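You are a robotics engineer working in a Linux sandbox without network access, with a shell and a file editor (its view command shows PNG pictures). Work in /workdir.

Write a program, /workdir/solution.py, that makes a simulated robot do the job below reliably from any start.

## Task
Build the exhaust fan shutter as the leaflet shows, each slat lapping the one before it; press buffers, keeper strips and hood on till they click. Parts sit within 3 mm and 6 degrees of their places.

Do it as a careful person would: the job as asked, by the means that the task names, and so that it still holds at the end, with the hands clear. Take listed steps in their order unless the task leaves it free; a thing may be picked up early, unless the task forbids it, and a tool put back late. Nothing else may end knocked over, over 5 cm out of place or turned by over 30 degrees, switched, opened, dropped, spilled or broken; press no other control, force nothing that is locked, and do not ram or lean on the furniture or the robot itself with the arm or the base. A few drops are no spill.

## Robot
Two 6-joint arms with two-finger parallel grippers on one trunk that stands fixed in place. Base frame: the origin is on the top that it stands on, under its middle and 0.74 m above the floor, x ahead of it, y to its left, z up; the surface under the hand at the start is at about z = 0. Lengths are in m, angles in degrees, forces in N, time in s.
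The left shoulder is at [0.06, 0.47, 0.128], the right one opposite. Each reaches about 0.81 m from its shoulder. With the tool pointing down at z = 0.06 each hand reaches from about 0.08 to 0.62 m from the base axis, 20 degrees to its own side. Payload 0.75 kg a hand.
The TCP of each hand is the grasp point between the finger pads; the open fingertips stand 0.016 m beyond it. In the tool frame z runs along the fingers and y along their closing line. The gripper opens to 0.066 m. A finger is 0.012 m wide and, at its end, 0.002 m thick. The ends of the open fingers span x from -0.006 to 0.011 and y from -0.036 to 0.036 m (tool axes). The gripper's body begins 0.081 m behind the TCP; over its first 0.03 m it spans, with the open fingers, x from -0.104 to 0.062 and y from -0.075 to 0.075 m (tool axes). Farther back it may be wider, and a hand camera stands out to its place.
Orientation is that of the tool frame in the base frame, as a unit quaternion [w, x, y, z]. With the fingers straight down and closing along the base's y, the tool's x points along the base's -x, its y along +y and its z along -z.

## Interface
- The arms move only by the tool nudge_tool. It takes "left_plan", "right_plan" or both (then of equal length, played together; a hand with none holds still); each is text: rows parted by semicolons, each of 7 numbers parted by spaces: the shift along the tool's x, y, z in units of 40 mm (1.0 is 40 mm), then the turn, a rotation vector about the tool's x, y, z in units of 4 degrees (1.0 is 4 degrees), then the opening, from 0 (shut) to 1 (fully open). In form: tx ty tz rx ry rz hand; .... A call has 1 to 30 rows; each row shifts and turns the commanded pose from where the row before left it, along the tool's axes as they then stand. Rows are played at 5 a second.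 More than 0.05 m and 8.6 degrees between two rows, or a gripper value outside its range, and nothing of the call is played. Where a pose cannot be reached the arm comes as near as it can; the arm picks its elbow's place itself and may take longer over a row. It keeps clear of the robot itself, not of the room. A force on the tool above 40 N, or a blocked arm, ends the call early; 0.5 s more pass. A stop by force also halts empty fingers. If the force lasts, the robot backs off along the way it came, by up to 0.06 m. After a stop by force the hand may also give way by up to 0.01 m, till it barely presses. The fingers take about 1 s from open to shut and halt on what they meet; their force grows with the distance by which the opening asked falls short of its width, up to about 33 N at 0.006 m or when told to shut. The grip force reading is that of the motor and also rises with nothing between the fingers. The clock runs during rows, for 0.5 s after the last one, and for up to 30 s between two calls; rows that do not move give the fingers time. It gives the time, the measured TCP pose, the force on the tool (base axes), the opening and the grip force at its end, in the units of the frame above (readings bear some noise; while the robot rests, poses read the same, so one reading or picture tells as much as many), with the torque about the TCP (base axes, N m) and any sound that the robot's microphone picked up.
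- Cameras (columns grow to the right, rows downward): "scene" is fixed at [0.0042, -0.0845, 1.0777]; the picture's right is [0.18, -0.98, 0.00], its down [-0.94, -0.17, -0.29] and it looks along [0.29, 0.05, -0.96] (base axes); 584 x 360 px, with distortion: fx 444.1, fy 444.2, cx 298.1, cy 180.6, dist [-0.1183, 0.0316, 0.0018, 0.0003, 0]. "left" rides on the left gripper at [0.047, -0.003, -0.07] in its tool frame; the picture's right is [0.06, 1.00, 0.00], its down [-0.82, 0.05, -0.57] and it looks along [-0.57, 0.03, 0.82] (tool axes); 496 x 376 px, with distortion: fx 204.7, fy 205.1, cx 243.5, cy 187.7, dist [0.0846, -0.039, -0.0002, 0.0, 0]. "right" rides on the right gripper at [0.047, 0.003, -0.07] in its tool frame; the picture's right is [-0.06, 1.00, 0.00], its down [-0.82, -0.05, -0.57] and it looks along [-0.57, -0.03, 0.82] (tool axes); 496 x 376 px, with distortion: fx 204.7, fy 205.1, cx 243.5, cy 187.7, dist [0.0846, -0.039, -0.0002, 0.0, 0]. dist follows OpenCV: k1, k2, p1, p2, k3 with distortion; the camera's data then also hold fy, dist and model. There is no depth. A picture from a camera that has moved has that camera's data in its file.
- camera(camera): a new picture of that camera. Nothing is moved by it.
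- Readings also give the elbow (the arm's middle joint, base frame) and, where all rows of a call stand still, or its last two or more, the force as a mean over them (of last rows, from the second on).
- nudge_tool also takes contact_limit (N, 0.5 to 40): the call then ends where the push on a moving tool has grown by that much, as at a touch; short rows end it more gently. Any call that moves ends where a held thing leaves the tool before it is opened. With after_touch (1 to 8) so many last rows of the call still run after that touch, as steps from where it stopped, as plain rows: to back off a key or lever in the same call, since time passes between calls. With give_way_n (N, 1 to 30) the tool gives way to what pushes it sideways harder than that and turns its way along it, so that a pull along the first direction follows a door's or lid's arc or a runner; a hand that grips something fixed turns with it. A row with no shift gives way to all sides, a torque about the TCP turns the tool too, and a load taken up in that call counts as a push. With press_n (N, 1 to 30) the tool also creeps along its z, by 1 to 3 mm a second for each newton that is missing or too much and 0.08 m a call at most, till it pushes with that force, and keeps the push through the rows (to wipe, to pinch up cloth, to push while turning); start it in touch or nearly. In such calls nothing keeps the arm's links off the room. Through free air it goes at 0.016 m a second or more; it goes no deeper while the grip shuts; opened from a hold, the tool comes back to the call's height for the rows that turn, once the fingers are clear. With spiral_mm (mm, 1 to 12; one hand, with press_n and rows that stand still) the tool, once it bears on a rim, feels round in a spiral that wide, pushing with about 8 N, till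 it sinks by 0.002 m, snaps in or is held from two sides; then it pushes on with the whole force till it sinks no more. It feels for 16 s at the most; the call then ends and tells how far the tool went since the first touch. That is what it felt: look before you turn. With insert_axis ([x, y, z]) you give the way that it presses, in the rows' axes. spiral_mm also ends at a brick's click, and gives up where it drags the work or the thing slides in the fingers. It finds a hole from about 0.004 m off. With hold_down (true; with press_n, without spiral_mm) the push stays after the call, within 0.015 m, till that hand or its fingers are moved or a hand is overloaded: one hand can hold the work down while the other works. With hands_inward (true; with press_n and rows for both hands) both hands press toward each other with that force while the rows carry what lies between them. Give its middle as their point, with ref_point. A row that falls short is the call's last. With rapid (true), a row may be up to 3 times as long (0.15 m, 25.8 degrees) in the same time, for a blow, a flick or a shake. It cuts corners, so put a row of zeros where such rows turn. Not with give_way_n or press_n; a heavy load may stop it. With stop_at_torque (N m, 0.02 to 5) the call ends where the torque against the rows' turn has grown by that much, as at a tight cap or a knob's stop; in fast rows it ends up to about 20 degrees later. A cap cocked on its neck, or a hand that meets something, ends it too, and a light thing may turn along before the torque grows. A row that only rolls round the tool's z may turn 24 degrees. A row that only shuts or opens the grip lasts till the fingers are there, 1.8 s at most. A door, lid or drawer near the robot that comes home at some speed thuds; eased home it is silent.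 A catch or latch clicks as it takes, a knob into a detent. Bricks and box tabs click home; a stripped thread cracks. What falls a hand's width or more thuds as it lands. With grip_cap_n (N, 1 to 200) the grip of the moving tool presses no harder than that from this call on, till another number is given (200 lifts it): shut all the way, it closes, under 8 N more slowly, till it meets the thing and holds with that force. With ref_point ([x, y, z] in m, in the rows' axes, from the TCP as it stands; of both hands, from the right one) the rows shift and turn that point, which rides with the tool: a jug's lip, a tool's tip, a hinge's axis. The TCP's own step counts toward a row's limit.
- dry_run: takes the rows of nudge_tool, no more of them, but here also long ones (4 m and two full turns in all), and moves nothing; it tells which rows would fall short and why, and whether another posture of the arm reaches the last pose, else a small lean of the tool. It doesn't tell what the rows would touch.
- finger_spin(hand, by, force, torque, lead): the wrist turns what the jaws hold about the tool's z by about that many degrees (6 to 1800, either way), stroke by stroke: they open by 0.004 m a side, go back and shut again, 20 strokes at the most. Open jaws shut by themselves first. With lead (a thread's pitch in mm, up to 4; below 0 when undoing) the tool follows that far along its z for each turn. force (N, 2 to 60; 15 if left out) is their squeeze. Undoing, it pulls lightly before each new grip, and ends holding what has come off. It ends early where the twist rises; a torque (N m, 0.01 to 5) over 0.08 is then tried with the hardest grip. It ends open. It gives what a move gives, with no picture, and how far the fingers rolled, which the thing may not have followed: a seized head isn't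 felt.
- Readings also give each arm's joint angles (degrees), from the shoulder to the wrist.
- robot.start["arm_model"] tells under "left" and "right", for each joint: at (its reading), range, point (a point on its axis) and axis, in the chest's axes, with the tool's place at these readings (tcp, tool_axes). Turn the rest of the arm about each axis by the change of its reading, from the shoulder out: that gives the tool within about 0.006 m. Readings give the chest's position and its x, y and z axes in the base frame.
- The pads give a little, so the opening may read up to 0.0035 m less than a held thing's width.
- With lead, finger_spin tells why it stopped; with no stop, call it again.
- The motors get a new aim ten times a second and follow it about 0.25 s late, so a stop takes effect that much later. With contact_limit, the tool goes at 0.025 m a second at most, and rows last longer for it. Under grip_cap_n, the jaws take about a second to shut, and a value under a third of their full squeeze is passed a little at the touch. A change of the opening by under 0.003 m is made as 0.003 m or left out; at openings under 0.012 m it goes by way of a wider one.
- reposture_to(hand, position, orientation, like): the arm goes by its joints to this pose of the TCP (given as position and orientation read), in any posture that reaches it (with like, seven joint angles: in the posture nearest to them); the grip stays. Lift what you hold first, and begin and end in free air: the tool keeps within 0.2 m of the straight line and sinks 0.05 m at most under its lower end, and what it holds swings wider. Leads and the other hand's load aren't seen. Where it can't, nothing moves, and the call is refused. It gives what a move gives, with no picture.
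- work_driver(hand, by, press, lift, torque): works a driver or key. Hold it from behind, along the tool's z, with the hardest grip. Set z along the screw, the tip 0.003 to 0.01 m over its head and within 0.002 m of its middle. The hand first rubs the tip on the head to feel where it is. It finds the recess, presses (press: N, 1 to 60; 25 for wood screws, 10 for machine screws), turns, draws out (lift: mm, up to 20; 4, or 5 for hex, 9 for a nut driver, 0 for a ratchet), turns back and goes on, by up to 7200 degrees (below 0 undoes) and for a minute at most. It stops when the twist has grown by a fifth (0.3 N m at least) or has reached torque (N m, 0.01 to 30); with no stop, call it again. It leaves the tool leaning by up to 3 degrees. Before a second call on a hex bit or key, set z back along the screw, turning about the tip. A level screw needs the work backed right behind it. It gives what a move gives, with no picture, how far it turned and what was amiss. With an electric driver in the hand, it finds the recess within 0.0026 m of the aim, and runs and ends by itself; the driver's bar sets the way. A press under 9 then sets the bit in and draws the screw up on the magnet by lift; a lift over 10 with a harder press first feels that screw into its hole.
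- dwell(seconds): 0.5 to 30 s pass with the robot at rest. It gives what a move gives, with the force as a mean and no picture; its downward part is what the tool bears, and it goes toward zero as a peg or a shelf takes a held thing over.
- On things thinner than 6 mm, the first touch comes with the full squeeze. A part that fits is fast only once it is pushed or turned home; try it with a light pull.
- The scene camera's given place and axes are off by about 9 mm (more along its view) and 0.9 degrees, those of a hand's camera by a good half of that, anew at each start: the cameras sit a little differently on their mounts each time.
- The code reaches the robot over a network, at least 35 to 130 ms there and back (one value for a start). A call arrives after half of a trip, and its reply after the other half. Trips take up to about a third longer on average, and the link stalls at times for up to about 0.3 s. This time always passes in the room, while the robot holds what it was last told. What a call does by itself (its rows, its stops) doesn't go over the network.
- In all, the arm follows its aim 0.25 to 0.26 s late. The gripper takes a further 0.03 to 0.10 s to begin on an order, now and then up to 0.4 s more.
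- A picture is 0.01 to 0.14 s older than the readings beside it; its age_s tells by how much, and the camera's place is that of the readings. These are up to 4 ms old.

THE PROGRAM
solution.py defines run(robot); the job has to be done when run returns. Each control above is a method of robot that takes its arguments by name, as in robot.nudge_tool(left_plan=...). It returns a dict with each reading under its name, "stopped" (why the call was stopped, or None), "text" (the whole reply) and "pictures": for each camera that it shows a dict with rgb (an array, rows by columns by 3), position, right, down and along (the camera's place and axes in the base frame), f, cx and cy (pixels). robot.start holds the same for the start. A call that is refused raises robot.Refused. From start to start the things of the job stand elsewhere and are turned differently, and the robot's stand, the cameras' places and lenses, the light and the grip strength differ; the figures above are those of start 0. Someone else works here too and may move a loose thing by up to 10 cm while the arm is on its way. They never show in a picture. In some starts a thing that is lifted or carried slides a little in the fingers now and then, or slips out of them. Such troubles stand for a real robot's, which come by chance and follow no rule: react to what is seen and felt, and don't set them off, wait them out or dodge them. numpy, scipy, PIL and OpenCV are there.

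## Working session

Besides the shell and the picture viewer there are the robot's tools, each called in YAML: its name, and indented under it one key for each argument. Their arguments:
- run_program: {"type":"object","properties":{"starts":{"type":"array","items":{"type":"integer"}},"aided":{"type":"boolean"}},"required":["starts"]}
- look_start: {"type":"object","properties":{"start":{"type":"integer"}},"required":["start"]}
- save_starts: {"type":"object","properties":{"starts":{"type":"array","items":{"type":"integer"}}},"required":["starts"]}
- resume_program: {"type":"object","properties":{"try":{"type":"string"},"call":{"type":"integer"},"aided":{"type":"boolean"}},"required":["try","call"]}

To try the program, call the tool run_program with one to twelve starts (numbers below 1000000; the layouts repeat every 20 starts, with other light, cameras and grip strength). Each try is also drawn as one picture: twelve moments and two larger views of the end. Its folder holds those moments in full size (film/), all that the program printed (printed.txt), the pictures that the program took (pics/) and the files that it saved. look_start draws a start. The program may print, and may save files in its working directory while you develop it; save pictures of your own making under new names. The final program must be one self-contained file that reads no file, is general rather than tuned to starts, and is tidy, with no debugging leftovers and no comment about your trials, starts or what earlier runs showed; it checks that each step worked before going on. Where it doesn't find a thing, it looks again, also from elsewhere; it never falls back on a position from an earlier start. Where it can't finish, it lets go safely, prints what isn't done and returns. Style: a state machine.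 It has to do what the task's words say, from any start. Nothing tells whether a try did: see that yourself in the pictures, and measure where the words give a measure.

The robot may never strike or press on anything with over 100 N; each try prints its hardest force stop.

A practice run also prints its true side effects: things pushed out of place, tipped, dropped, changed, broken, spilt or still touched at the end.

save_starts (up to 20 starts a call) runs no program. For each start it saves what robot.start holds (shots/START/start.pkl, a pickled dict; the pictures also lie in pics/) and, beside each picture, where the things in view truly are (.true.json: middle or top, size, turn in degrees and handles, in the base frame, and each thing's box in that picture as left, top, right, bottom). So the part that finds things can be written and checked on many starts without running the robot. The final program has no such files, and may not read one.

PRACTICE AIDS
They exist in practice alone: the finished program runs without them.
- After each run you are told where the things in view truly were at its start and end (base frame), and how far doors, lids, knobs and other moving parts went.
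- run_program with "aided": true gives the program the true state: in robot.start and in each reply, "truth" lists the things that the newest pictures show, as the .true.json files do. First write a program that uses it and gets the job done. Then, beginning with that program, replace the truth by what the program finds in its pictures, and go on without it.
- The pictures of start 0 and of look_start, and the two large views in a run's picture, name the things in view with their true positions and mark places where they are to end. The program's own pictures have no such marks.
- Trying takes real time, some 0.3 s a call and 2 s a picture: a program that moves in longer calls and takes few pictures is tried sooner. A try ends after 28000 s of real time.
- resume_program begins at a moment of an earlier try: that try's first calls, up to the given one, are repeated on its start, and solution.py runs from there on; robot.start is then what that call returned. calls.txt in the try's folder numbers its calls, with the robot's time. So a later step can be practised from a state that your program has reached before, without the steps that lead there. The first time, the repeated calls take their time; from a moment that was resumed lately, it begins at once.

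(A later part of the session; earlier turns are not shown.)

```bash
cd /workdir && cat src/plan.py; sed -n 88,117p src/parts.py
```

```text
from src.scene import *

HEADROOM = 0.032
FRAME_HOME = np.array([0.275, 0.045, 180])
LEANS = (0, 10, -10, 20, -20, 28, -28, 35, -40)
ROLLS = (0, 7, -7, 14, -14, 22, -22)
PAD_GIVE = 1.1 * MM


def cheapest(options, extra):
    """Of some (cost, item), the one that costs least with extra(item) added, which is dear to reckon."""
    best = np.inf, None
    for cost, item in sorted(options, key=lambda option: option[0]):
        if cost >= best[0]:
            break
        best = min(best, (cost + extra(item), item), key=lambda option: option[0])
    return best


def within_reach(hand, T):
    """T, or else the nearest pose toward the shoulder that the hand reaches."""
    inward = unit((hand.shoulder - T[:3, 3]) * (1, 1, 0))
    return min((pose(p=way * inward) @ T for way in np.arange(0, 0.07, 0.01)), key=lambda T: hand.joints_for(T) is None)


def slant(T):
    return angle(T[:3, 2], -Z)


class Grasp:
    """A way to grip a part from above, with the camera looking along the handle."""

    def __init__(self, handle, way, offset, lean, roll, swivel):
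        self.handle, self.way, self.offset, self.lean, self.roll, self.swivel = handle, way, offset, lean, roll, swivel

    def at(self, P):
        """The tool's pose for a part at P, the part's width between the fingers, and the way up from there."""
        axis = self.way * P[:3, :3] @ self.handle.axis
        across = turn(Z, self.swivel) @ unit(np.cross(-Z, axis))
        upright = np.c_[np.cross(across, -Z), across, -Z] @ turn(X, self.roll)
        across, up, R = upright[:, 1], -upright[:, 2], upright @ turn(Y, self.lean)
        section = apply(P, self.handle.section) + self.offset * axis
        side, height = section @ across, section @ up
        widest = min(height[side > side.max() - 2.5 * MM].max(), height[side < side.min() + 2.5 * MM].max())
        tips = min(height.min() + self.handle.clear, widest - self.handle.bite) + 5 * MM * abs(R[:, 0] @ up)
        pinch = min(height.mean(), tips + 6 * MM)
        touch = section.mean(0) + across * ((side.max() + side.min()) / 2 - side.mean()) + up * (pinch - height.mean())
        return pose(R, touch + R[:, 2] * (tips - pinch) / (R[:, 2] @ up) - R @ FINGERTIPS[0]), np.ptp(side), up

    def skew(self, kind, P):
        """The cost of pads that meet a part askew: a block turns flat against them, but a slat is flipped."""
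        T, width, up = self.at(P)
        if kind is not SLAT:
            return (kind in STRIPS) * max(0, np.degrees(np.arccos(np.abs(T[:3, 1] @ P[:3, :3]).max().clip(0, 1))) - 14) / 6
        side, height = np.array([T[:3, 1], up]) @ apply(P, self.handle.section).T
        one, other = height[side > side.max() - 2.5 * MM], height[side < side.min() + 2.5 * MM]
        return max(0, np.degrees(max(one.min() - other.max(), other.min() - one.max()) / width) - 7) / 3


def grasps(kind, P):
    """The grasps of a part at P, each with its cost."""
    leans, rolls = LEANS[:9 if kind is BUFFER else 7], ROLLS[:7 if kind in STRIPS and tilt(P) > 4 else 1]
    swivels = (0, 16, -16) if kind is BUFFER and 45 < tilt(P) < 135 else (0,)
    return [(abs(lean) / 15 + abs(roll) / 24 + abs(swivel) / 3 + 0.25 * rank
             + 1.5 * (offset > 0.05 or kind is FRAME and handle is not kind.handles[0]), Grasp(handle, way, offset, lean, roll, swivel))
            for handle in kind.handles if abs(P[2, :3] @ handle.axis) < 0.55
            for way, (rank, offset), lean, roll, swivel in itertools.product((1, -1), enumerate(handle.offsets), leans, rolls, swivels)]


def squared(kind, held):
    """A part's pose in the tool once the pads have turned it flat against them, if it is nearly so."""
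    facing = held[:3, np.abs(held[1, :3]).argmax()]
    if kind is BUFFER and abs(held[1, 2]) < 0.7:
        facing = unit(Y - held[1, 2] * held[:3, 2])
    facing = facing * np.sign(facing[1])
    if angle(facing, Y) > (25 if kind in (KEEPER, HOOD) else 18):
        return held
    pads = pose(p=FINGERTIPS[0] - 3 * MM * Z)
    return pads @ pose(rot(np.cross(facing, Y))) @ inv(pads) @ held


def unrest(kind, P):
    """How far a part that is let go at P is from standing: 0 if it stands, 4 if it will lie, 8 on its head."""
    if kind is not BUFFER:
        return min(angle(P[2, :3], R[2]) / 10 + 4 * (R[2, 2] < 0.9) for R, _ in kind.rests)
    return min(abs(tilt(P) - rest) / 12 + rest / 22.5 + 9 * (abs(tilt(P) - rest) > 28) for rest in (0, 90, 180))


class Planner:
    """Chooses the poses of the hands."""

    def __init__(self, scene, hands):
        self.scene, self.hands, self.failed = scene, hands, []

    def effort(self, hand, T, opening, margin=0.0):
        """The cost of a pose: for an awkward posture, for coming near things, and for having failed before."""
        cost, fingers = hand.strain(T), apply(T, finger_points(opening))
        if cost == np.inf or self.scene.elbow_room(np.vstack([fingers, apply(T, BODY_POINTS)])).min() < -5 * MM:
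            return np.inf
        maybe, surely = (np.clip(margin + 1 * MM - self.scene.room(fingers, clutter), 0, 6 * MM) for clutter in (CLUTTER_TOP, 0))
        body = margin + 8 * MM - self.scene.room(apply(T, BODY_POINTS))
        again = sum(4 * np.exp(-np.sum((gap(T, other) / np.repeat([0.012, 0.3], 3)) ** 2)) for other in self.failed)
        return cost + (maybe.sum() + 2 * np.maximum(surely - 2 * MM, 0).sum()) / (10 * MM) + max(body.max(), 0) / (3 * MM) + again

    def vantage(self, hand, corners, azimuth, dip=22):
        """A pose from which a hand's camera sees some corners, looking about that way and `dip` degrees off straight down."""
        def stand(option):
            swing, tip, aim, roll, distance = option
            R = turn(Z, azimuth + swing) @ turn(X, roll) @ DOWN @ turn(Y, aim - dip - tip)
            return pose(R, corners.mean(0) - R @ (turn(Y, -aim) @ Z * distance + hand.mount[:3, 3]))

        def extra(option):
            T = stand(option)
            hidden = 12 * np.mean(~hand.blank.shows(hand.blank.project(apply(inv(T @ hand.mount), corners))))
            return hidden + self.effort(hand, T, FULL_OPENING, 0.025)

        options = itertools.product((0, 20, -20, 45, -45, 90, -90, 180), (0, 15, -15), (18, 27), (0, 20, -20), np.arange(0.13, 0.29, 0.03))
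        cost, best = cheapest([(abs(o[0]) / 40 + abs(o[1]) / 15 + abs(o[3]) / 15 + o[4] / 0.07, o) for o in options], extra)
        note("  vantage", hand.side, cost, best)  #DEV
        if cost > 14:
            raise Trouble("there is no place to look from")
        return stand(best)

    def route(self, hand, T, load):
        """The joint angles of a way to T that stays high and clear of the tall things, with some points of a load."""
        points = np.vstack([BODY_POINTS, finger_points(FULL_OPENING), load])
        height = self.scene.assembly.corners[:, 2].max() + HEADROOM
        first, last = (within_reach(hand, raised(P, max(0, height - apply(P, points)[:, 2].min()))) for P in (hand.T, T))
        wanted = min(0.025, *(self.scene.elbow_room(apply(P, points)).min() - 2 * MM for P in (hand.T, T)))
        floor = min(height, *(apply(P, points)[:, 2].min() for P in (hand.T, T))) - 0.035
        hubs = [(x, P[1, 3], max(first[2, 3], last[2, 3]) + lift) for lift in (0, 0.05) for x in (0.28, 0.22, 0.34) for P in (last, first)]
        best = -np.inf, None
        for stops in [[]] + [[pose(P[:3, :3], hub) for P in (first, last)] for hub in hubs]:
            stops = [P for P in [first] + stops + [last] if hand.joints_for(P) is not None]
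            way = hand.way(stops + [T])
            swept = np.vstack([apply(hand.tool(q), points) for q in way])
            room = min(self.scene.elbow_room(swept).min(), swept[:, 2].min() - floor, min(map(hand.foot_room, way)) + wanted + 2 * MM)
            best = max(best, (room, way), key=lambda option: option[0])
            if room > wanted:
                break
        return best[1]

    def frame_sites(self):
        """The best few places for the frame, each with its cost: on bare mat, where both hands reach all of it."""
        space, sites = self.scene.open_space(), []
        for shift in itertools.product(np.arange(-30, 41, 10) * MM, np.arange(-30, 41, 5) * MM, (0, -6, 6)):
            x, y, yaw = FRAME_HOME + shift
            site = pose(turn(Z, yaw), (x, y, 0))
            under = apply(site, footprint(FRAME.size[:2] / 2))
            cramped = max(0, 0.014 - space[self.scene.cells(under)].min()) / (2 * MM)
            sites.append((self.remoteness(site) + cramped + 60 * max(0, np.mean(self.scene.ground(under) > 4 * MM) - 0.02), site))
        return sorted(sites, key=lambda site: site[0])[:6]

    @staticmethod
    def remoteness(T):
        """How far a frame at T is from where the hands reach it best; up to 1 is near enough."""
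        return np.linalg.norm(np.r_[T[:2, 3] - FRAME_HOME[:2], wrap(heading(T) - FRAME_HOME[2])] / (0.016, 0.018, 12))

    def delivery(self, hand, kind, held, width, goals):
        """The cheapest of some (cost, pose) to which a hand can bring a part."""
        def extra(P):
            T = P @ inv(held)
            return hand.strain(raised(T, 0.05)) + (hand.strain(T) + hand.burden(T, P) if kind is FRAME else self.effort(hand, T, width + 3 * MM))

        return cheapest([(cost + 0.1 * max(0, slant(P @ inv(held)) - 22), P) for cost, P in goals if slant(P @ inv(held)) < 38], extra)

    @staticmethod
    def detour(kind, held):
        """The cost of a grip that cannot deliver: the part has to be handed over or set down first."""
        if kind is not BUFFER and slant(held) > 60:
            return 8 + 4 * ramp(abs(held[0, 3]), 0.045, 0.02) + max(0, slant(held) - 145) / 5
        return 12 + min(unrest(kind, pose(DOWN @ turn(Y, lean)) @ held) for lean in LEANS)

    def pick(self, kind, P, goals):
        """The hand, grasp and opening with which to pick up a part at P."""
        def extra(option):
            hand, grasp, spare = option
            T, width, _ = grasp.at(P)
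            cost = self.effort(hand, T, width + spare) + hand.strain(raised(T, 0.08 if kind is FRAME else 0.06))
            cost += hand.burden(T, P) if kind is FRAME else 0
            if cost == np.inf:
                return cost
            helds = [squared(kind, inv(T) @ P)] + [inv(T) @ P] * (kind is SLAT)
            return cost + max(min(self.delivery(hand, kind, held, width, goals)[0], self.detour(kind, held)) for held in helds)

        options = [(cost + grasp.skew(kind, P), grasp) for cost, grasp in grasps(kind, P)]
        options = [(cost + narrow, (hand, grasp, spare)) for cost, grasp in options for hand in self.hands
                   for narrow, spare in ((0, 0.013), (0.8, 0.007))]
        cost, best = cheapest(options, extra)
        if best is None:
            raise Trouble(f"the {kind.name} is out of reach")
        note("  pick", best[0].side, cost, best[1].way, best[1].offset, best[1].lean, best[1].roll, best[1].swivel, best[2])  #DEV
        return best

    def parking(self, hand, kind, held, width, helper):
        """A pose in which to set a part down on bare ground, upright if it can be, where `helper` reaches it."""
        outline = footprint(kind.size[:2] / 2 + (0.03 if kind is BUFFER else 0.012))
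        points = np.vstack([apply(held, kind.shape.corners), finger_points(width)])
        stances = [(unrest(kind, pose(R) @ held), R) for lean in LEANS for roll in (0, 6, -6) for R in [DOWN @ turn(X, roll) @ turn(Y, lean)]]
        stances = sorted(stances, key=lambda stance: stance[0])[:3]
        options = []
        for spot in grid((0.14, -0.42), (0.47, 0.43), 0.025).reshape(-1, 2):
            reach = np.linalg.norm(spot - helper.shoulder[:2])
            away = np.linalg.norm(spot - hand.T[:2, 3]) / 0.2 + 8 * ramp(reach, 0.48, 0.66) + 8 * ramp(reach, 0.3, 0.2) + 4 * ramp(spot[0], 0.22, 0.14)
            for yaw in range(0, 360, 30):
                under = apply(pose(turn(Z, yaw), np.r_[spot, 0]), outline)
                heights = self.scene.ground(under)
                level = min(np.median(heights), BOARD_TOP)
                # The boards carry cradles that the chart does not show.
                rough = 3 * ramp(level, 0, BOARD_TOP) + 30 * np.mean((np.abs(heights - level) > 3 * MM) | self.scene.over_frame(under, 0.1 * self.scene.frame_lost))
                for cost, R in stances:
                    R = turn(Z, yaw) @ R
                    T = pose(R, np.r_[spot - (R @ apply(held, kind.middle))[:2], level - (points @ R[2]).min()])
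                    options.append((cost + away + rough, T))
        cost, T = cheapest(options, lambda T: self.effort(hand, raised(T, 1 * MM), width + 0.008) + hand.strain(raised(T, 0.05)))
        note("  parking", cost, T)  #DEV
        if T is None:
            raise Trouble(f"there is nowhere to set the {kind.name} down")
        return T

    def poke(self, point, along):
        """A hand and a pose in which its shut fingertips touch a point, lying across a part that runs `along` that heading."""
        options = []
        for yaw, lean, roll in itertools.product((90, -90, 45, -45, 135, -135), (0, 8, -8, 16, -16, 24, -24), (0, 10, -10)):
            R = turn(Z, along + yaw) @ DOWN @ turn(Y, lean) @ turn(X, roll)
            T = pose(R, point - R @ (FINGERTIPS[0] - np.sign(lean) * 3 * MM * X))
            options += [(abs(abs(yaw) - 90) / 45 + abs(lean) / 8 + abs(roll) / 8, (hand, T)) for hand in self.hands]
        best = cheapest(options, lambda o: self.effort(o[0], raised(o[1], 4 * MM), 0) + o[0].strain(raised(o[1], 0.04)))[1]
        if best is None:
            raise Trouble("a peg is out of reach")
        return best

    def meeting(self, giver, held, taker, kind, goals):
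        """Where the giver is to hold out a part, and the taker's pose in the part's axes."""
        fingers = apply(inv(held), finger_points(0.04))
        takes = []
        for cost, grasp in grasps(kind, np.eye(4)):
            G, width, _ = grasp.at(np.eye(4))
            apart = np.linalg.norm(apply(G, finger_points(width + 0.014))[:, None] - fingers, axis=2).min()
            cost += 8 * ramp(apart, 0.035, 0.01) + max(0, angle(G[:3, 2], held[2, :3]) - 120) / 5
            takes.append((cost + min(self.delivery(taker, kind, inv(G), width, goals)[0], 10), G))
        options = []
        for cost, G in sorted(takes, key=lambda take: take[0])[:4]:
            # Both hands slant down toward the part, each from its own side.
            down, across = unit(G[:3, 2] + held[2, :3] + 1e-3 * X), unit(G[:3, 2] - held[2, :3]) * -np.sign(taker.shoulder[1])
            level = DOWN @ np.linalg.inv(np.c_[unit(np.cross(across, down)), across, np.cross(unit(np.cross(across, down)), across)])
            for x, y, z, yaw, roll in itertools.product((0.25, 0.32), (-0.16, -0.08, 0, 0.08, 0.16), (0.13, 0.18), range(-40, 41, 20), (0, 12, -12)):
                P = pose(turn(Z, yaw) @ turn(X, roll) @ level, (x, y, z))
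                low = ramp(apply(P, kind.corners)[:, 2].min(), 0.09, 0.06)
                options.append((cost + abs(roll) / 12 + abs(yaw) / 40 + 10 * (z - 0.13) + 9 * low + self.scene.over_frame(P[:3, 3]), (P, G)))

        def extra(option):
            P, G = option
            return (self.effort(giver, P @ inv(held), FULL_OPENING) + giver.strain(P @ inv(held) @ pose(p=-0.07 * Z))
                    + self.effort(taker, P @ G, FULL_OPENING) + taker.strain(P @ G @ pose(p=-0.09 * Z)))

        cost, best = cheapest(options, extra)
        note("  meeting", cost, best)  #DEV
        if best is None:
            raise Trouble("the hands cannot meet")
        return best
    pins=[(75, 15.4, -4.3), (-75, 15.4, -4.3)], props=rolls(40, 80, 120, -40, -80, -120, -158))
KEEPER = Kind(
    "keeper strip", [box(-88, 88, -8.95, 8.95, 0, 12, "dark")]
    + [rod(2, z, z + 0.1, 80.2 * s, 0, 3.6, "black") for s in (-1, 1) for z in (-0.1, 12)], 3.0,
    handles=[handle(rectangle(-9, 9, 0, 12), [38, 46, 18, 10, 70], 3)],
    rests=[(np.eye(3), 0)] + rolls(90, odd=0.04), wobble=(5, 4), twins=HALF_TURN, ends=[(80, 0, 0), (-80, 0, 0)], entry=9,
    pegs=[(72, 0, 12), (-72, 0, 12)], props=rolls(30, 60))
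HOOD = Kind(
    "hood", [box(-69, 69, -9, 9, 0, 9.8, "pale"), box(-69, 69, 5.75, 8.9, 9.8, 22.9, "pale"),
             prism(0, -69, 69, [(8.9, 22.9), (1.4, 36), (-1.75, 36), (5.75, 22.9)], "pale")]
    + [rod(2, z, z + 0.1, 45 * s, 0, 3.45, "black") for s in (-1, 1) for z in (-0.1, 9.8)], 3.0,
    handles=[handle([(0, y, z) for y, z in ((-9, 0), (9, 0), (8.9, 22.9), (1.4, 36), (-1.75, 36), (-9, 9.8))], [24, 34, 14, 46, 60], 3, bite=3.5)],
    rests=rolls(0, 98, 118) + rolls(-100, odd=0.02), wobble=(8, 4), twins=SAME, ends=[(45, 0, 0), (-45, 0, 0)], entry=9,
    pegs=[(45, 0, 36), (-45, 0, 36)], props=rolls(35, 68, 155, -35, -68, -135, -170))
STRIPS = (SLAT, KEEPER, HOOD)


def slat_pose(pocket, height, roll):
    return placed(0, pocket, height, turn(X, -roll)) @ placed(0, -15.4, 4.3)


def seat(kind, T, release=None):
    """A part's place in the frame's axes, and the pose at which the fingers let go of it."""
    return SimpleNamespace(kind=kind, T=T, release=T if release is None else release)


# In the leaflet's order.
SEATS = ([seat(SCREEN, placed(0, 1.95, 3.8))] + [seat(BUFFER, placed(x, -79.3, 19)) for x in (40, -40)]
         + [seat(SLAT, slat_pose(y, 28, 4), slat_pose(y, 30.5, 6)) for y in POCKETS]
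         + [seat(KEEPER, placed(x, 0, WALL_TOP, turn(Z, 90))) for x in (81, -81)] + [seat(HOOD, placed(0, 86.1, WALL_TOP))])
```

```bash
cd /workdir && cat src/hand.py; cat harness.py rs.py; ls runs/035_start112 runs/035_start112/pics | head -40
```

```text
from src.parts import *

# The joints stick until their command leads them by this much; the shoulder's share grows with its load.
DEAD_BAND = np.radians([0.14, 0.135, 0.42, 0.18, 0.22, 0.15])
STIFFNESS = np.array([340.0, 340, 340, 110, 110, 110])
JOINT_NOISE = np.radians([0.06, 0.1, 0.12, 0.1, 0.12, 0.12])
WAIST_LIMIT = 76.3
LEAN_TOLERANCE = np.radians(2.2)
TOUCH = 9.0
FINGERTIPS = np.array([[0.004, 0, TIP]])
# The camera's pole and the arms' own feet: x, y, how near the robot lets a gripper come, and height.
POSTS = np.array([(0, 0, 0.105, 1.0), (0.06, 0.47, 0.108, 0.14), (0.06, -0.47, 0.108, 0.14)])
# Points of a gripper, in the tool's axes, and how far the robot keeps each from that arm's foot.
GUARD = np.array([(2, -35, 7, 125), (2, 35, 7, 125), (0, -40, -62, 149), (0, 40, -62, 149), (-19, 0, -159, 194)]) * MM
FOOT_TOP = 0.041
FRAME_WEIGHT = 6.5


class Trouble(Exception):
    """A step did not go as it should."""


def finger_points(opening):
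    """Points on the fingers, in the tool's axes."""
    rings = [(16, (-1, 4, 9), (0, 2.3)), (11, (-2.8, 10), (0.5, 4.3)), (6, (-4.5, 11), (1, 6.3)), (-4, (-8, 13), (2, 10.4)),
             (-14, (-12, 15), (3, 14.4)), (-35, (-20, 21), (23,))]
    return np.array([(x, side * (y + opening / 2 / MM), z) for z, xs, ys in rings for x in xs for y in ys for side in (-1, 1)]) * MM


# Points on the gripper's body and its camera, in the tool's axes.
BODY_POINTS = np.array([(x, y, z) for x in (-104, -20, 62) for y in range(-75, 76, 25) for z in (-81, -130)]
                       + [(66, y, -62) for y in (-22, 22)] + [(x, y, -52) for x in (-28, 32) for y in (-55, 55)]
                       + [(x, y, -220) for x in (-45, 45) for y in (-45, 45)]) * MM


def post_room(points):
    """How far points stay outside the room that the robot keeps round its own body."""
    level = np.linalg.norm(points[:, None, :2] - POSTS[:, :2], axis=2)
    return (np.hypot(level, np.maximum(points[:, 2:] - POSTS[:, 3], 0)) - POSTS[:, 2]).min(1)


class Hand(Body):
    """One arm: moves its fingers to true poses, in spite of the friction in its joints."""

    def __init__(self, robot, side):
        super().__init__(robot.start, side)
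        self.robot, self.reply = robot, robot.start
        self.q = self.joints(self.reply)
        self.command, self.sent, self.band = self.q.copy(), self.q.copy(), DEAD_BAND.copy()
        self.opening = FULL_OPENING
        self.clicks = 0
        self.mirror = np.array([1, np.sign(self.shoulder[1]), 1])
        self.find_fingers(self.reply["pictures"][side])
        self.blank = self.view(self.reply["pictures"][side], self.reply)

    @property
    def T(self):
        return self.tool(self.q)

    @property
    def width(self):
        return self.reply[self.side + "_gripper_width"]

    @property
    def force(self):
        return np.array(self.reply[self.side + "_wrist_force"])

    @property
    def shoulder(self):
        return self.chain.points[1]

    def call(self, control, **arguments):
        """Uses one of the robot's controls, and counts the clicks that are heard meanwhile; a pop undoes one."""
        try:
            reply = getattr(self.robot, control)(**arguments)
        except self.robot.Refused as refusal:
            raise Trouble(f"{control} was refused: {refusal}") from refusal
        heard = " ".join(line for line in reply["text"].splitlines() if "heard" in line)
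        self.clicks += heard.count("snap") + heard.count("click") - heard.count("pop")
        return reply

    def look(self):
        return self.view(self.call("camera", camera=self.side)["pictures"][self.side], self.reply)

    def joints_for(self, T, near=None):
        """The readings at which the fingers are truly at T, or None if that is not well within reach."""
        base, hand = self.ends(self.errors)
        goal = inv(base) @ T @ inv(hand)
        wrist = goal[:3, 3] - 0.2 * goal[:3, 2] - self.shoulder
        if np.linalg.norm(wrist) > 0.594 or np.linalg.norm(wrist[:2]) < 0.1:
            return None
        q = near
        if near is None:
            q, home = self.chain.zero.copy(), self.chain.points[4] - self.shoulder
            q[0] += (np.arctan2(wrist[1], wrist[0]) - np.arctan2(home[1], home[0])) * self.chain.axes[0, 2]
            now, _, axes = self.chain.links(q)
            q[5] += rotvec(goal[:3, :3] @ now[:3, :3].T) @ axes[5]
        q = self.chain.inverse(goal, q)
        if q is None:
            return None
        q = q - self.offsets(q, self.errors)
        if near is None:
            q[5] = (q[5] + np.pi) % (2 * np.pi) - np.pi
        low, high = self.chain.range.T
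        allowed = np.all((q > low + 0.04) & (q < high - 0.04)) and abs(np.degrees(q[0])) < WAIST_LIMIT
        return q if allowed and (q[2] < 2 or self.foot_room(q) > 0) else None

    def foot_room(self, q):
        """How far the gripper stays outside the room that the robot keeps round this arm's foot."""
        points = apply(self.chain.forward(q), GUARD[:, :3])
        level = np.linalg.norm((points - self.shoulder)[:, :2], axis=1)
        return (np.hypot(level, np.maximum(points[:, 2] - FOOT_TOP, 0)) - GUARD[:, 3]).min()

    def burden(self, T, P):
        """The cost of bearing the frame at P with the tool at T: far out, the shoulder is too weak for it."""
        q = self.joints_for(T)
        if q is None:
            return np.inf
        _, points, axes = self.chain.links(q)
        return 8 * ramp(abs(self.chain.weight_torque(q)[1] - axes[1] @ np.cross(P[:3, 3] - points[1], FRAME_WEIGHT * Z)), 10, 11.2)

    def strain(self, *poses):
        """How awkward some poses are for the arm: 0 if all are easy, infinite if one is out of reach."""
        worst = 0
        for T in poses:
            q = self.joints_for(T)
            if q is None or post_room(apply(T, BODY_POINTS)).min() < 0:
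                return np.inf
            degrees = np.abs(np.degrees(q))
            waist = ramp(degrees[0], 68, 75) + 6 * ramp(degrees[0], 74, WAIST_LIMIT)
            elbow = ramp(degrees[2], 48, 30) if q[2] < 2 else 6 * ramp(self.foot_room(q), 0.014, 0)
            worst = max(worst, waist + elbow + ramp(degrees[4], 35, 15) + ramp(degrees[5], 150, 173))
        return worst

    def path(self, q, T, step):
        """Joint angles along the straight way from q to T, eased at both ends."""
        end = self.joints_for(T)
        if end is None:
            raise Trouble("a pose is out of reach")
        start = self.tool(q)
        count = max(np.linalg.norm(T[:3, 3] - start[:3, 3]) / step, np.abs(end - q).max() / np.radians(9) * min(2, 0.035 / step))
        count = int(count * 1.15) + 2
        pace = np.minimum(np.minimum(np.arange(count) + 1, count - np.arange(count)), 3)
        way, near = [], q
        for share in np.cumsum(pace) / pace.sum():
            blend = q + (end - q) * share
            near = self.joints_for(pose(self.tool(blend)[:3, :3], start[:3, 3] + (T[:3, 3] - start[:3, 3]) * share), near)
            way.append(blend if near is None else near)
            near = way[-1]
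        return way

    def way(self, poses, step=0.035):
        way = []
        for T in poses:
            if T is poses[-1] or np.abs(gap(T, self.tool(way[-1] if way else self.q))).max() > 2 * MM:
                way += self.path(way[-1] if way else self.q, T, step)
        return way

    def bands(self, q):
        load = abs(self.chain.weight_torque(q)[1])
        return self.band * (1, max(load, 2), 1, 1, 1, 1)

    def play(self, commands):
        """Sends joint commands as rows."""
        rows, aim = [], self.chain.forward(self.command)
        for command in commands:
            whole = gap(self.chain.forward(command), aim)
            count = int(max(np.linalg.norm(whole[:3]) / 0.048, np.linalg.norm(whole[3:]) / np.radians(8.4))) + 1
            for _ in range(count):
                local = both(aim[:3, :3].T) @ whole / count
                rows.append(np.r_[local[:3] / 0.04, np.degrees(local[3:]) / 4, self.opening / FULL_OPENING])
                aim = nudged(aim, whole / count)
        self.command = self.sent = commands[-1]
        for first in range(0, len(rows), 30):
            plan = "; ".join(" ".join(f"{value:.6f}" for value in row) for row in rows[first:first + 30])
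            self.reply = self.call("nudge_tool", **{self.side + "_plan": plan})
            self.q = self.joints(self.reply)
            if self.reply["stopped"] or "out of reach" in self.reply["text"]:
                self.command = self.q.copy()
                raise Trouble(f"the {self.side} arm was stopped: {self.reply['stopped'] or 'out of reach'}")

    def follow(self, way, free=True):
        """Leads the joints along a way. In free air, what they then lag by corrects the model of their friction."""
        commands, command, reached, sense = [], self.command, self.q, np.zeros(6)
        before, slack = self.q, self.command - self.q
        for q in way:
            moves = np.abs(q - reached) > np.radians(0.04)
            sense = np.where(moves, np.sign(q - reached), sense)
            command, reached = np.where(moves, q + sense * self.bands(q), command), np.where(moves, q, reached)
            commands.append(command)
        self.play(commands)
        if free:
            short = (reached - self.q) * sense
            stuck = (sense != 0) & (np.abs(self.q - before) < np.radians(0.04))
            self.command = self.command - sense * np.where(stuck, short + np.radians(0.03), 0.7 * short)
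            reverse = (slack * sense < -0.5 * self.bands(self.q)) & (np.abs(way[-1] - before).max() < np.radians(4))
            self.band = np.clip(self.band * (1 + 0.15 * reverse * short / self.bands(self.q)), 0.6 * DEAD_BAND, 1.5 * DEAD_BAND)

    def move(self, T, step, free=True):
        self.follow(self.path(self.q, T, step), free)

    def back_off(self, distance):
        """Draws the fingers back along themselves, or as nearly so as the arm reaches."""
        inward = unit((self.shoulder - self.T[:3, 3]) * (1, 1, 0))
        for swerve in (0, 0.3 * X, 0.3 * Y * self.mirror, 0.5 * inward, -0.5 * inward, 1.5 * inward):
            for way in (-self.T[:3, 2], Z):
                T = pose(p=distance * unit(way + swerve)) @ self.T
                if self.strain(T) < np.inf:
                    return self.move(T, step=distance / 4)

    def settle(self, T, points, tolerance, tries=8):
        """Creeps to T until some points of the tool are within (level, upright) mm of where T puts them, or rest on something."""
        scale = np.tile(1 / (np.array(tolerance)[[0, 0, 1]] * MM), len(points))
        for _ in range(tries):
            now = self.T
            miss = (apply(T, points) - apply(now, points)).ravel() * scale
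            lean = gap(T, now)[3:] / LEAN_TOLERANCE
            if max(np.abs(miss).max(), np.abs(lean).max()) < 1 or self.force[2] > TOUCH and miss[2::3].mean() < 1:
                break
            J = self.chain.jacobian(self.q)
            J = np.vstack([np.vstack([J[:3] - skew(p) @ J[3:] for p in points @ now[:3, :3].T]) * scale[:, None], J[3:] / LEAN_TOLERANCE])
            miss, best = np.r_[miss, lean], None
            lead = (self.command - self.q) / self.bands(self.q)
            for chosen in itertools.product((0, 1), repeat=6):
                chosen = np.array(chosen, bool)
                step = np.linalg.solve((J * chosen).T @ (J * chosen) + np.eye(6) * 1e3, (J * chosen).T @ miss)
                noise = JOINT_NOISE * chosen * (1.5 - 0.5 * np.clip(lead * np.sign(step), -1, 1))
                cost = ((J @ step - miss) ** 2).sum() + 0.3 * ((J * noise) ** 2).sum()
                if np.abs(step).max() > np.radians(0.05) and (best is None or cost < best[0]):
                    best = cost, step
            if best is None:
                break
            self.follow([self.q + best[1]] * 2, free=self.force[2] < TOUCH)

    def lower(self, T, points, level, stride=3 * MM, up=Z):
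        """Creeps down to T, holding some points of the tool on their lines. Returns by how much it was kept short."""
        free, stalls, lead = self.force[2], 0, 0
        short = (apply(self.T, points) - apply(T, points)).mean(0) @ up
        for _ in range(int(short / stride) + 6):
            if short < 0.7 * MM:
                break
            self.settle(pose(p=max(0, short - stride) * up) @ T, points, (level, 0.6), 1)
            before, short = short, (apply(self.T, points) - apply(T, points)).mean(0) @ up
            stalls = stalls + 1 if before - short < 0.3 * min(before, stride) else 0
            lead = lead + self.sent - self.command if stalls else 0
            note("      lower", short * 1e3, gap(self.T, T) * np.repeat([1e3, 57.3], 3), "F", self.force)  #DEV
            if self.force[2] - free > (TOUCH, 5, 2, -np.inf)[stalls]:
                break
        self.command = self.command + lead
        return short

    def push(self, force, rows=4):
        """Bears with a force (base axes) on what the tool touches."""
        goal = self.q + self.chain.jacobian(self.q)[:3].T @ force / STIFFNESS
        self.play([self.command + (goal - self.command) * min(1, (k + 1) / (rows - 1)) for k in range(rows)])

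    def relax(self, rest=0):
        self.push(-rest * Z, 2)

    def grip(self, opening):
        self.opening = float(np.clip(opening, 0, FULL_OPENING))
        self.play([self.command] * 3)
"""Dev harness: logs, overlays and checkpoints for the Job."""
import sys,os,pickle,time,hashlib,io,traceback
sys.path.insert(0,'/workdir')
from src.job import *
import src.job as J
from dev import draw,U
np.set_printoptions(linewidth=200,suppress=True,precision=2)
KINDS=dict(FRAME=FRAME,SCREEN=SCREEN,BUFFER=BUFFER,SLAT=SLAT,KEEPER=KEEPER,HOOD=HOOD)
os.makedirs('/workdir/store',exist_ok=True)
class Tap:
    def __init__(s,robot,n=0): s.r=robot; s.start=robot.start; s.Refused=robot.Refused; s.n=n; s.truth=robot.start.get('truth'); s.t=robot.start.get('t')
    def __getattr__(s,name):
        def f(**k):
            s.n+=1; out=getattr(s.r,name)(**k); s.truth=out.get('truth') or s.truth; s.t=out.get('t',s.t)
            if name=='nudge_tool': S.moves.append((s.n,k,{a:b for a,b in out.items() if a not in('pictures','truth')}))
            odd=[l for l in out['text'].split('\n') if l and not l.startswith(('left','right','t:','chest','camera','stops so far'))]
            if (odd or out.get('stopped')) and name!='camera': say('    !',out.get('stopped'),' | '.join(odd)[:400])
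            return out
        return f
def revive(cls,d,gain):
    v=cls.__new__(cls); v.changes=None; v.known={}; v.__dict__.update(d); v.maps={}; v.image=cv2.GaussianBlur((v.rgb*gain).astype(np.float32),(0,0),0.6); return v
class P(pickle.Pickler):
    def persistent_id(s,o):
        if isinstance(o,Tap): return 'robot'
        if isinstance(o,Kind): return [k for k in KINDS if KINDS[k] is o][0]
        if isinstance(o,np.ndarray) and o.dtype==np.uint8 and o.size>50000:
            f='/workdir/store/'+hashlib.md5(o.tobytes()).hexdigest()+'.png'
            if not os.path.exists(f): cv2.imwrite(f,o)
            return f
    def reducer_override(s,o):
        if isinstance(o,View): return revive,(View,{k:v for k,v in o.__dict__.items() if k not in('image','maps')},o.stance.body.gain)
        return NotImplemented
def dump(o,f):
    import gzip
    with gzip.open(f,'wb',1) as g: P(g).dump(o)
def load(f,robot=None):
    import gzip
    class Q(pickle.Unpickler):
        def persistent_load(s,i): return robot if i=='robot' else KINDS[i] if i in KINDS else cv2.imread(i,-1)
    o=Q(gzip.open(f,'rb')).load()
    if isinstance(o[0],Job) and not hasattr(o[0].scene,'cloth'): s=o[0].scene; s.cloth=np.zeros_like(s.mat); s.heap_room=np.ones(s.mat.shape)
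    return o
S=SimpleNamespace(moves=[],tap=None,log=None,k=0,stop=None,t0=time.time())
class Stop(BaseException): pass
def say(*w):
    line=' '.join('%.3g'%x if isinstance(x,(float,np.floating)) else str(x).replace('\n','') for x in w)
    print(S.tap.n if S.tap else '',line,file=S.log or sys.stdout,flush=True)
def out(*w):
    w=list(w)
    if w[0]=='STATE':
        job=w[2]; say('STATE',w[1],job.kind.name,len(job.scene.seated),'t=%s real=%d'%(S.tap.t,time.time()-S.t0))
        dump((job,w[1]),'ck/%04d_%s.pkl'%(S.tap.n,w[1]))
        if S.stop and S.stop(job,w[1]): raise Stop
        return
    if w[0]=='TRACE':
        if not isinstance(w[1],Trouble): print(traceback.format_exc(limit=-3)); say(traceback.format_exc())
        return
    if 'TRUE' in [x for x in w if isinstance(x,str)]:
        i=[k for k,x in enumerate(w) if isinstance(x,str) and x=='TRUE'][0]; kind,T,v=w[i+1:i+4]; m=apply(T,kind.middle)
        w=w[:i]+['at',np.round(m*1e3).astype(int).tolist(),round(heading(T)),round(tilt(T))]
        ts=[t for t in (S.tap and S.tap.truth or []) if t['name'].split()[-1]==kind.name.split()[-1] and 'centre' in t]
        if ts:
            t=min(ts,key=lambda t:np.linalg.norm(np.array(t['centre'])-m)); w+=['true',np.round(np.array(t['centre'])*1e3).astype(int).tolist(),round(t.get('yaw',0)),round(t.get('tilt',0))]
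        if S.tap:
            S.k+=1; cv2.imwrite('dbg/%04d_%d_%s.jpg'%(S.tap.n,S.k,w[0].strip()),draw(v,[(kind.shape,inv(v.camera)@T)],2)[:,:,::-1])
            dump((v,[kind,T,ts]),'dbg/%04d_%d_%s.pkl'%(S.tap.n,S.k,w[0].strip()))
        return say(*w)
    vs=[i for i,x in enumerate(w) if isinstance(x,View)]
    if vs:
        i=vs[0]; v=w[i]; rest=w[i+1:]; w=w[:i]; items=[]
        if rest:
            kind,fit=rest[:2]
            if fit is None: w.append('no fit')
            else:
                w.append('W%.2f m%.2f w%.2f c%.2f s%.1f n%d'%(worth(fit),fit.match,fit.weakest,fit.colour,fit.strain,fit.count)); items=[(kind.shape,fit.T)]
                if len(rest)>2: w.append(np.round(both(v.camera[:3,:3])@gap(fit.T,rest[2])*U,1))
        if S.tap:
            S.k+=1; cv2.imwrite('dbg/%04d_%d_%s.jpg'%(S.tap.n,S.k,w[0].strip()),draw(v,items,2)[:,:,::-1])
            dump((v,rest),'dbg/%04d_%d_%s.pkl'%(S.tap.n,S.k,w[0].strip()))
    say(*w)
note.out=out
def dropper(job,robot,chance=1.0,most=1,late=0.6,kinds=None,seed=0):
    rng=np.random.default_rng(int(abs(robot.start['left_position'][0])*1e6)+seed); count={}
    def travel(self,hand,T):
        key=(self.kind.name,len(self.scene.seated))
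        carrying=hand is self.hand and self.held is not None and np.linalg.norm(T[:3,3]-hand.T[:3,3])>0.05
        if not carrying or count.get(key,0)>=most or rng.random()>chance or kinds and self.kind.name.split()[-1] not in kinds: return old(self,hand,T)
        count[key]=count.get(key,0)+1
        way=self.plan.route(hand,T,apply(self.held,self.kind.corners))
        d=np.r_[0,np.cumsum(np.linalg.norm(np.diff([hand.tool(q)[:3,3] for q in way],axis=0),axis=1))]
        share=rng.uniform(0.5,1) if rng.random()<late else rng.uniform(0,1)
        cut=int(np.clip(np.searchsorted(d,share*d[-1])-2,1,len(way)-2))
        hand.follow(way[:cut]); hand.opening=min(hand.width+0.02,FULL_OPENING); hand.follow((way[cut:]+[way[-1]]*3)[:3]); hand.grip(0)
        say('DROP',key,round(share,2),hand.T[:3,3].round(3)); raise Trouble('dropped on purpose')
    old=Job.travel; Job.travel=travel
def go(robot,resume=None,stop=None,tweak=None,only=None,drops=None):
    if only:
        SEATS[:]=[SEATS[i] for i in only]; old=Scene.is_loose
        Scene.is_loose=lambda s,l: old(s,l) and not(l.kind is HOOD and l.point[1]>0.2)
    for d in('ck','dbg'): os.makedirs(d,exist_ok=True)
    S.log=open('detail.txt','w'); S.stop=stop; S.t0=time.time()
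    if isinstance(resume,(list,tuple)):
        def far(f):
            job,_=load('/workdir/runs/'+f); st=robot.start; d=0
            for h in job.hands:
                if h.side+'_position' in st: d+=np.abs(np.array(st[h.side+'_position'])-h.reply[h.side+'_position']).sum()*(h is job.hand)
                elif h.side in st.get('pictures',{}): d+=np.abs(np.array(st['pictures'][h.side]['position'])-(h.read_pose(h.reply)@h.told_mount)[:3,3]).sum()
            return d
        resume=min(resume,key=far); print('resumed',resume)
    S.tap=Tap(robot,int(os.path.basename(resume)[:4]) if resume else 0)
    J.print=lambda *w:(print(S.tap.n,*w),say('PRINT',*w))
    job,state=load('/workdir/runs/'+resume,S.tap) if resume else (Job(S.tap),'begin')
    if not hasattr(job,'overview'): job.overview=None
    if drops: dropper(job,robot,**drops)
    if tweak: state=tweak(job,state) or state
    try: job.run(state)
    except Stop: pass
    except Exception: traceback.print_exc(limit=-3,file=sys.stdout); say(traceback.format_exc())
    pickle.dump(S.moves,open('moves.pkl','wb'))
    print('end: seated',len(job.scene.seated),'calls',S.tap.n,'t',S.tap.t,'real',int(time.time()-S.t0),'cpu',int(time.process_time()),'MB',__import__('resource').getrusage(0).ru_maxrss//1024)
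import sys,glob
import os; ONLY=os.environ.get('ONLY'); stop=sys.argv[1]; L=[]
for a in sys.argv[2:]:
    run,n=a.split(':'); f=sorted(glob.glob(f'/workdir/runs/{run}/ck/{n}*.pkl'))[0]; L.append(f.split('runs/')[1])
open('/workdir/solution.py','w').write(f'''import sys; sys.path.insert(0,'/workdir')
import harness as H
def run(robot):
    H.go(robot, resume={L or None!r}, only={ONLY}, drops={os.environ.get("DROPS")}, stop=lambda job,state: {stop})
'''); print(L)
runs/035_start112:
calls.txt
film
film.png
pics
printed.txt
solution.py

runs/035_start112/pics:
000_left.json
000_left.png
000_right.json
000_right.png
000_scene.json
000_scene.png
004_right.json
004_right.png
006_right.json
006_right.png
009_right.json
009_right.png
011_right.json
011_right.png
013_right.json
013_right.png
018_left.json
018_left.png
020_left.json
020_left.png
023_left.json
023_left.png
025_left.json
025_left.png
027_left.json
027_left.png
031_left.json
031_left.png
033_left.json
033_left.png
036_left.json
```

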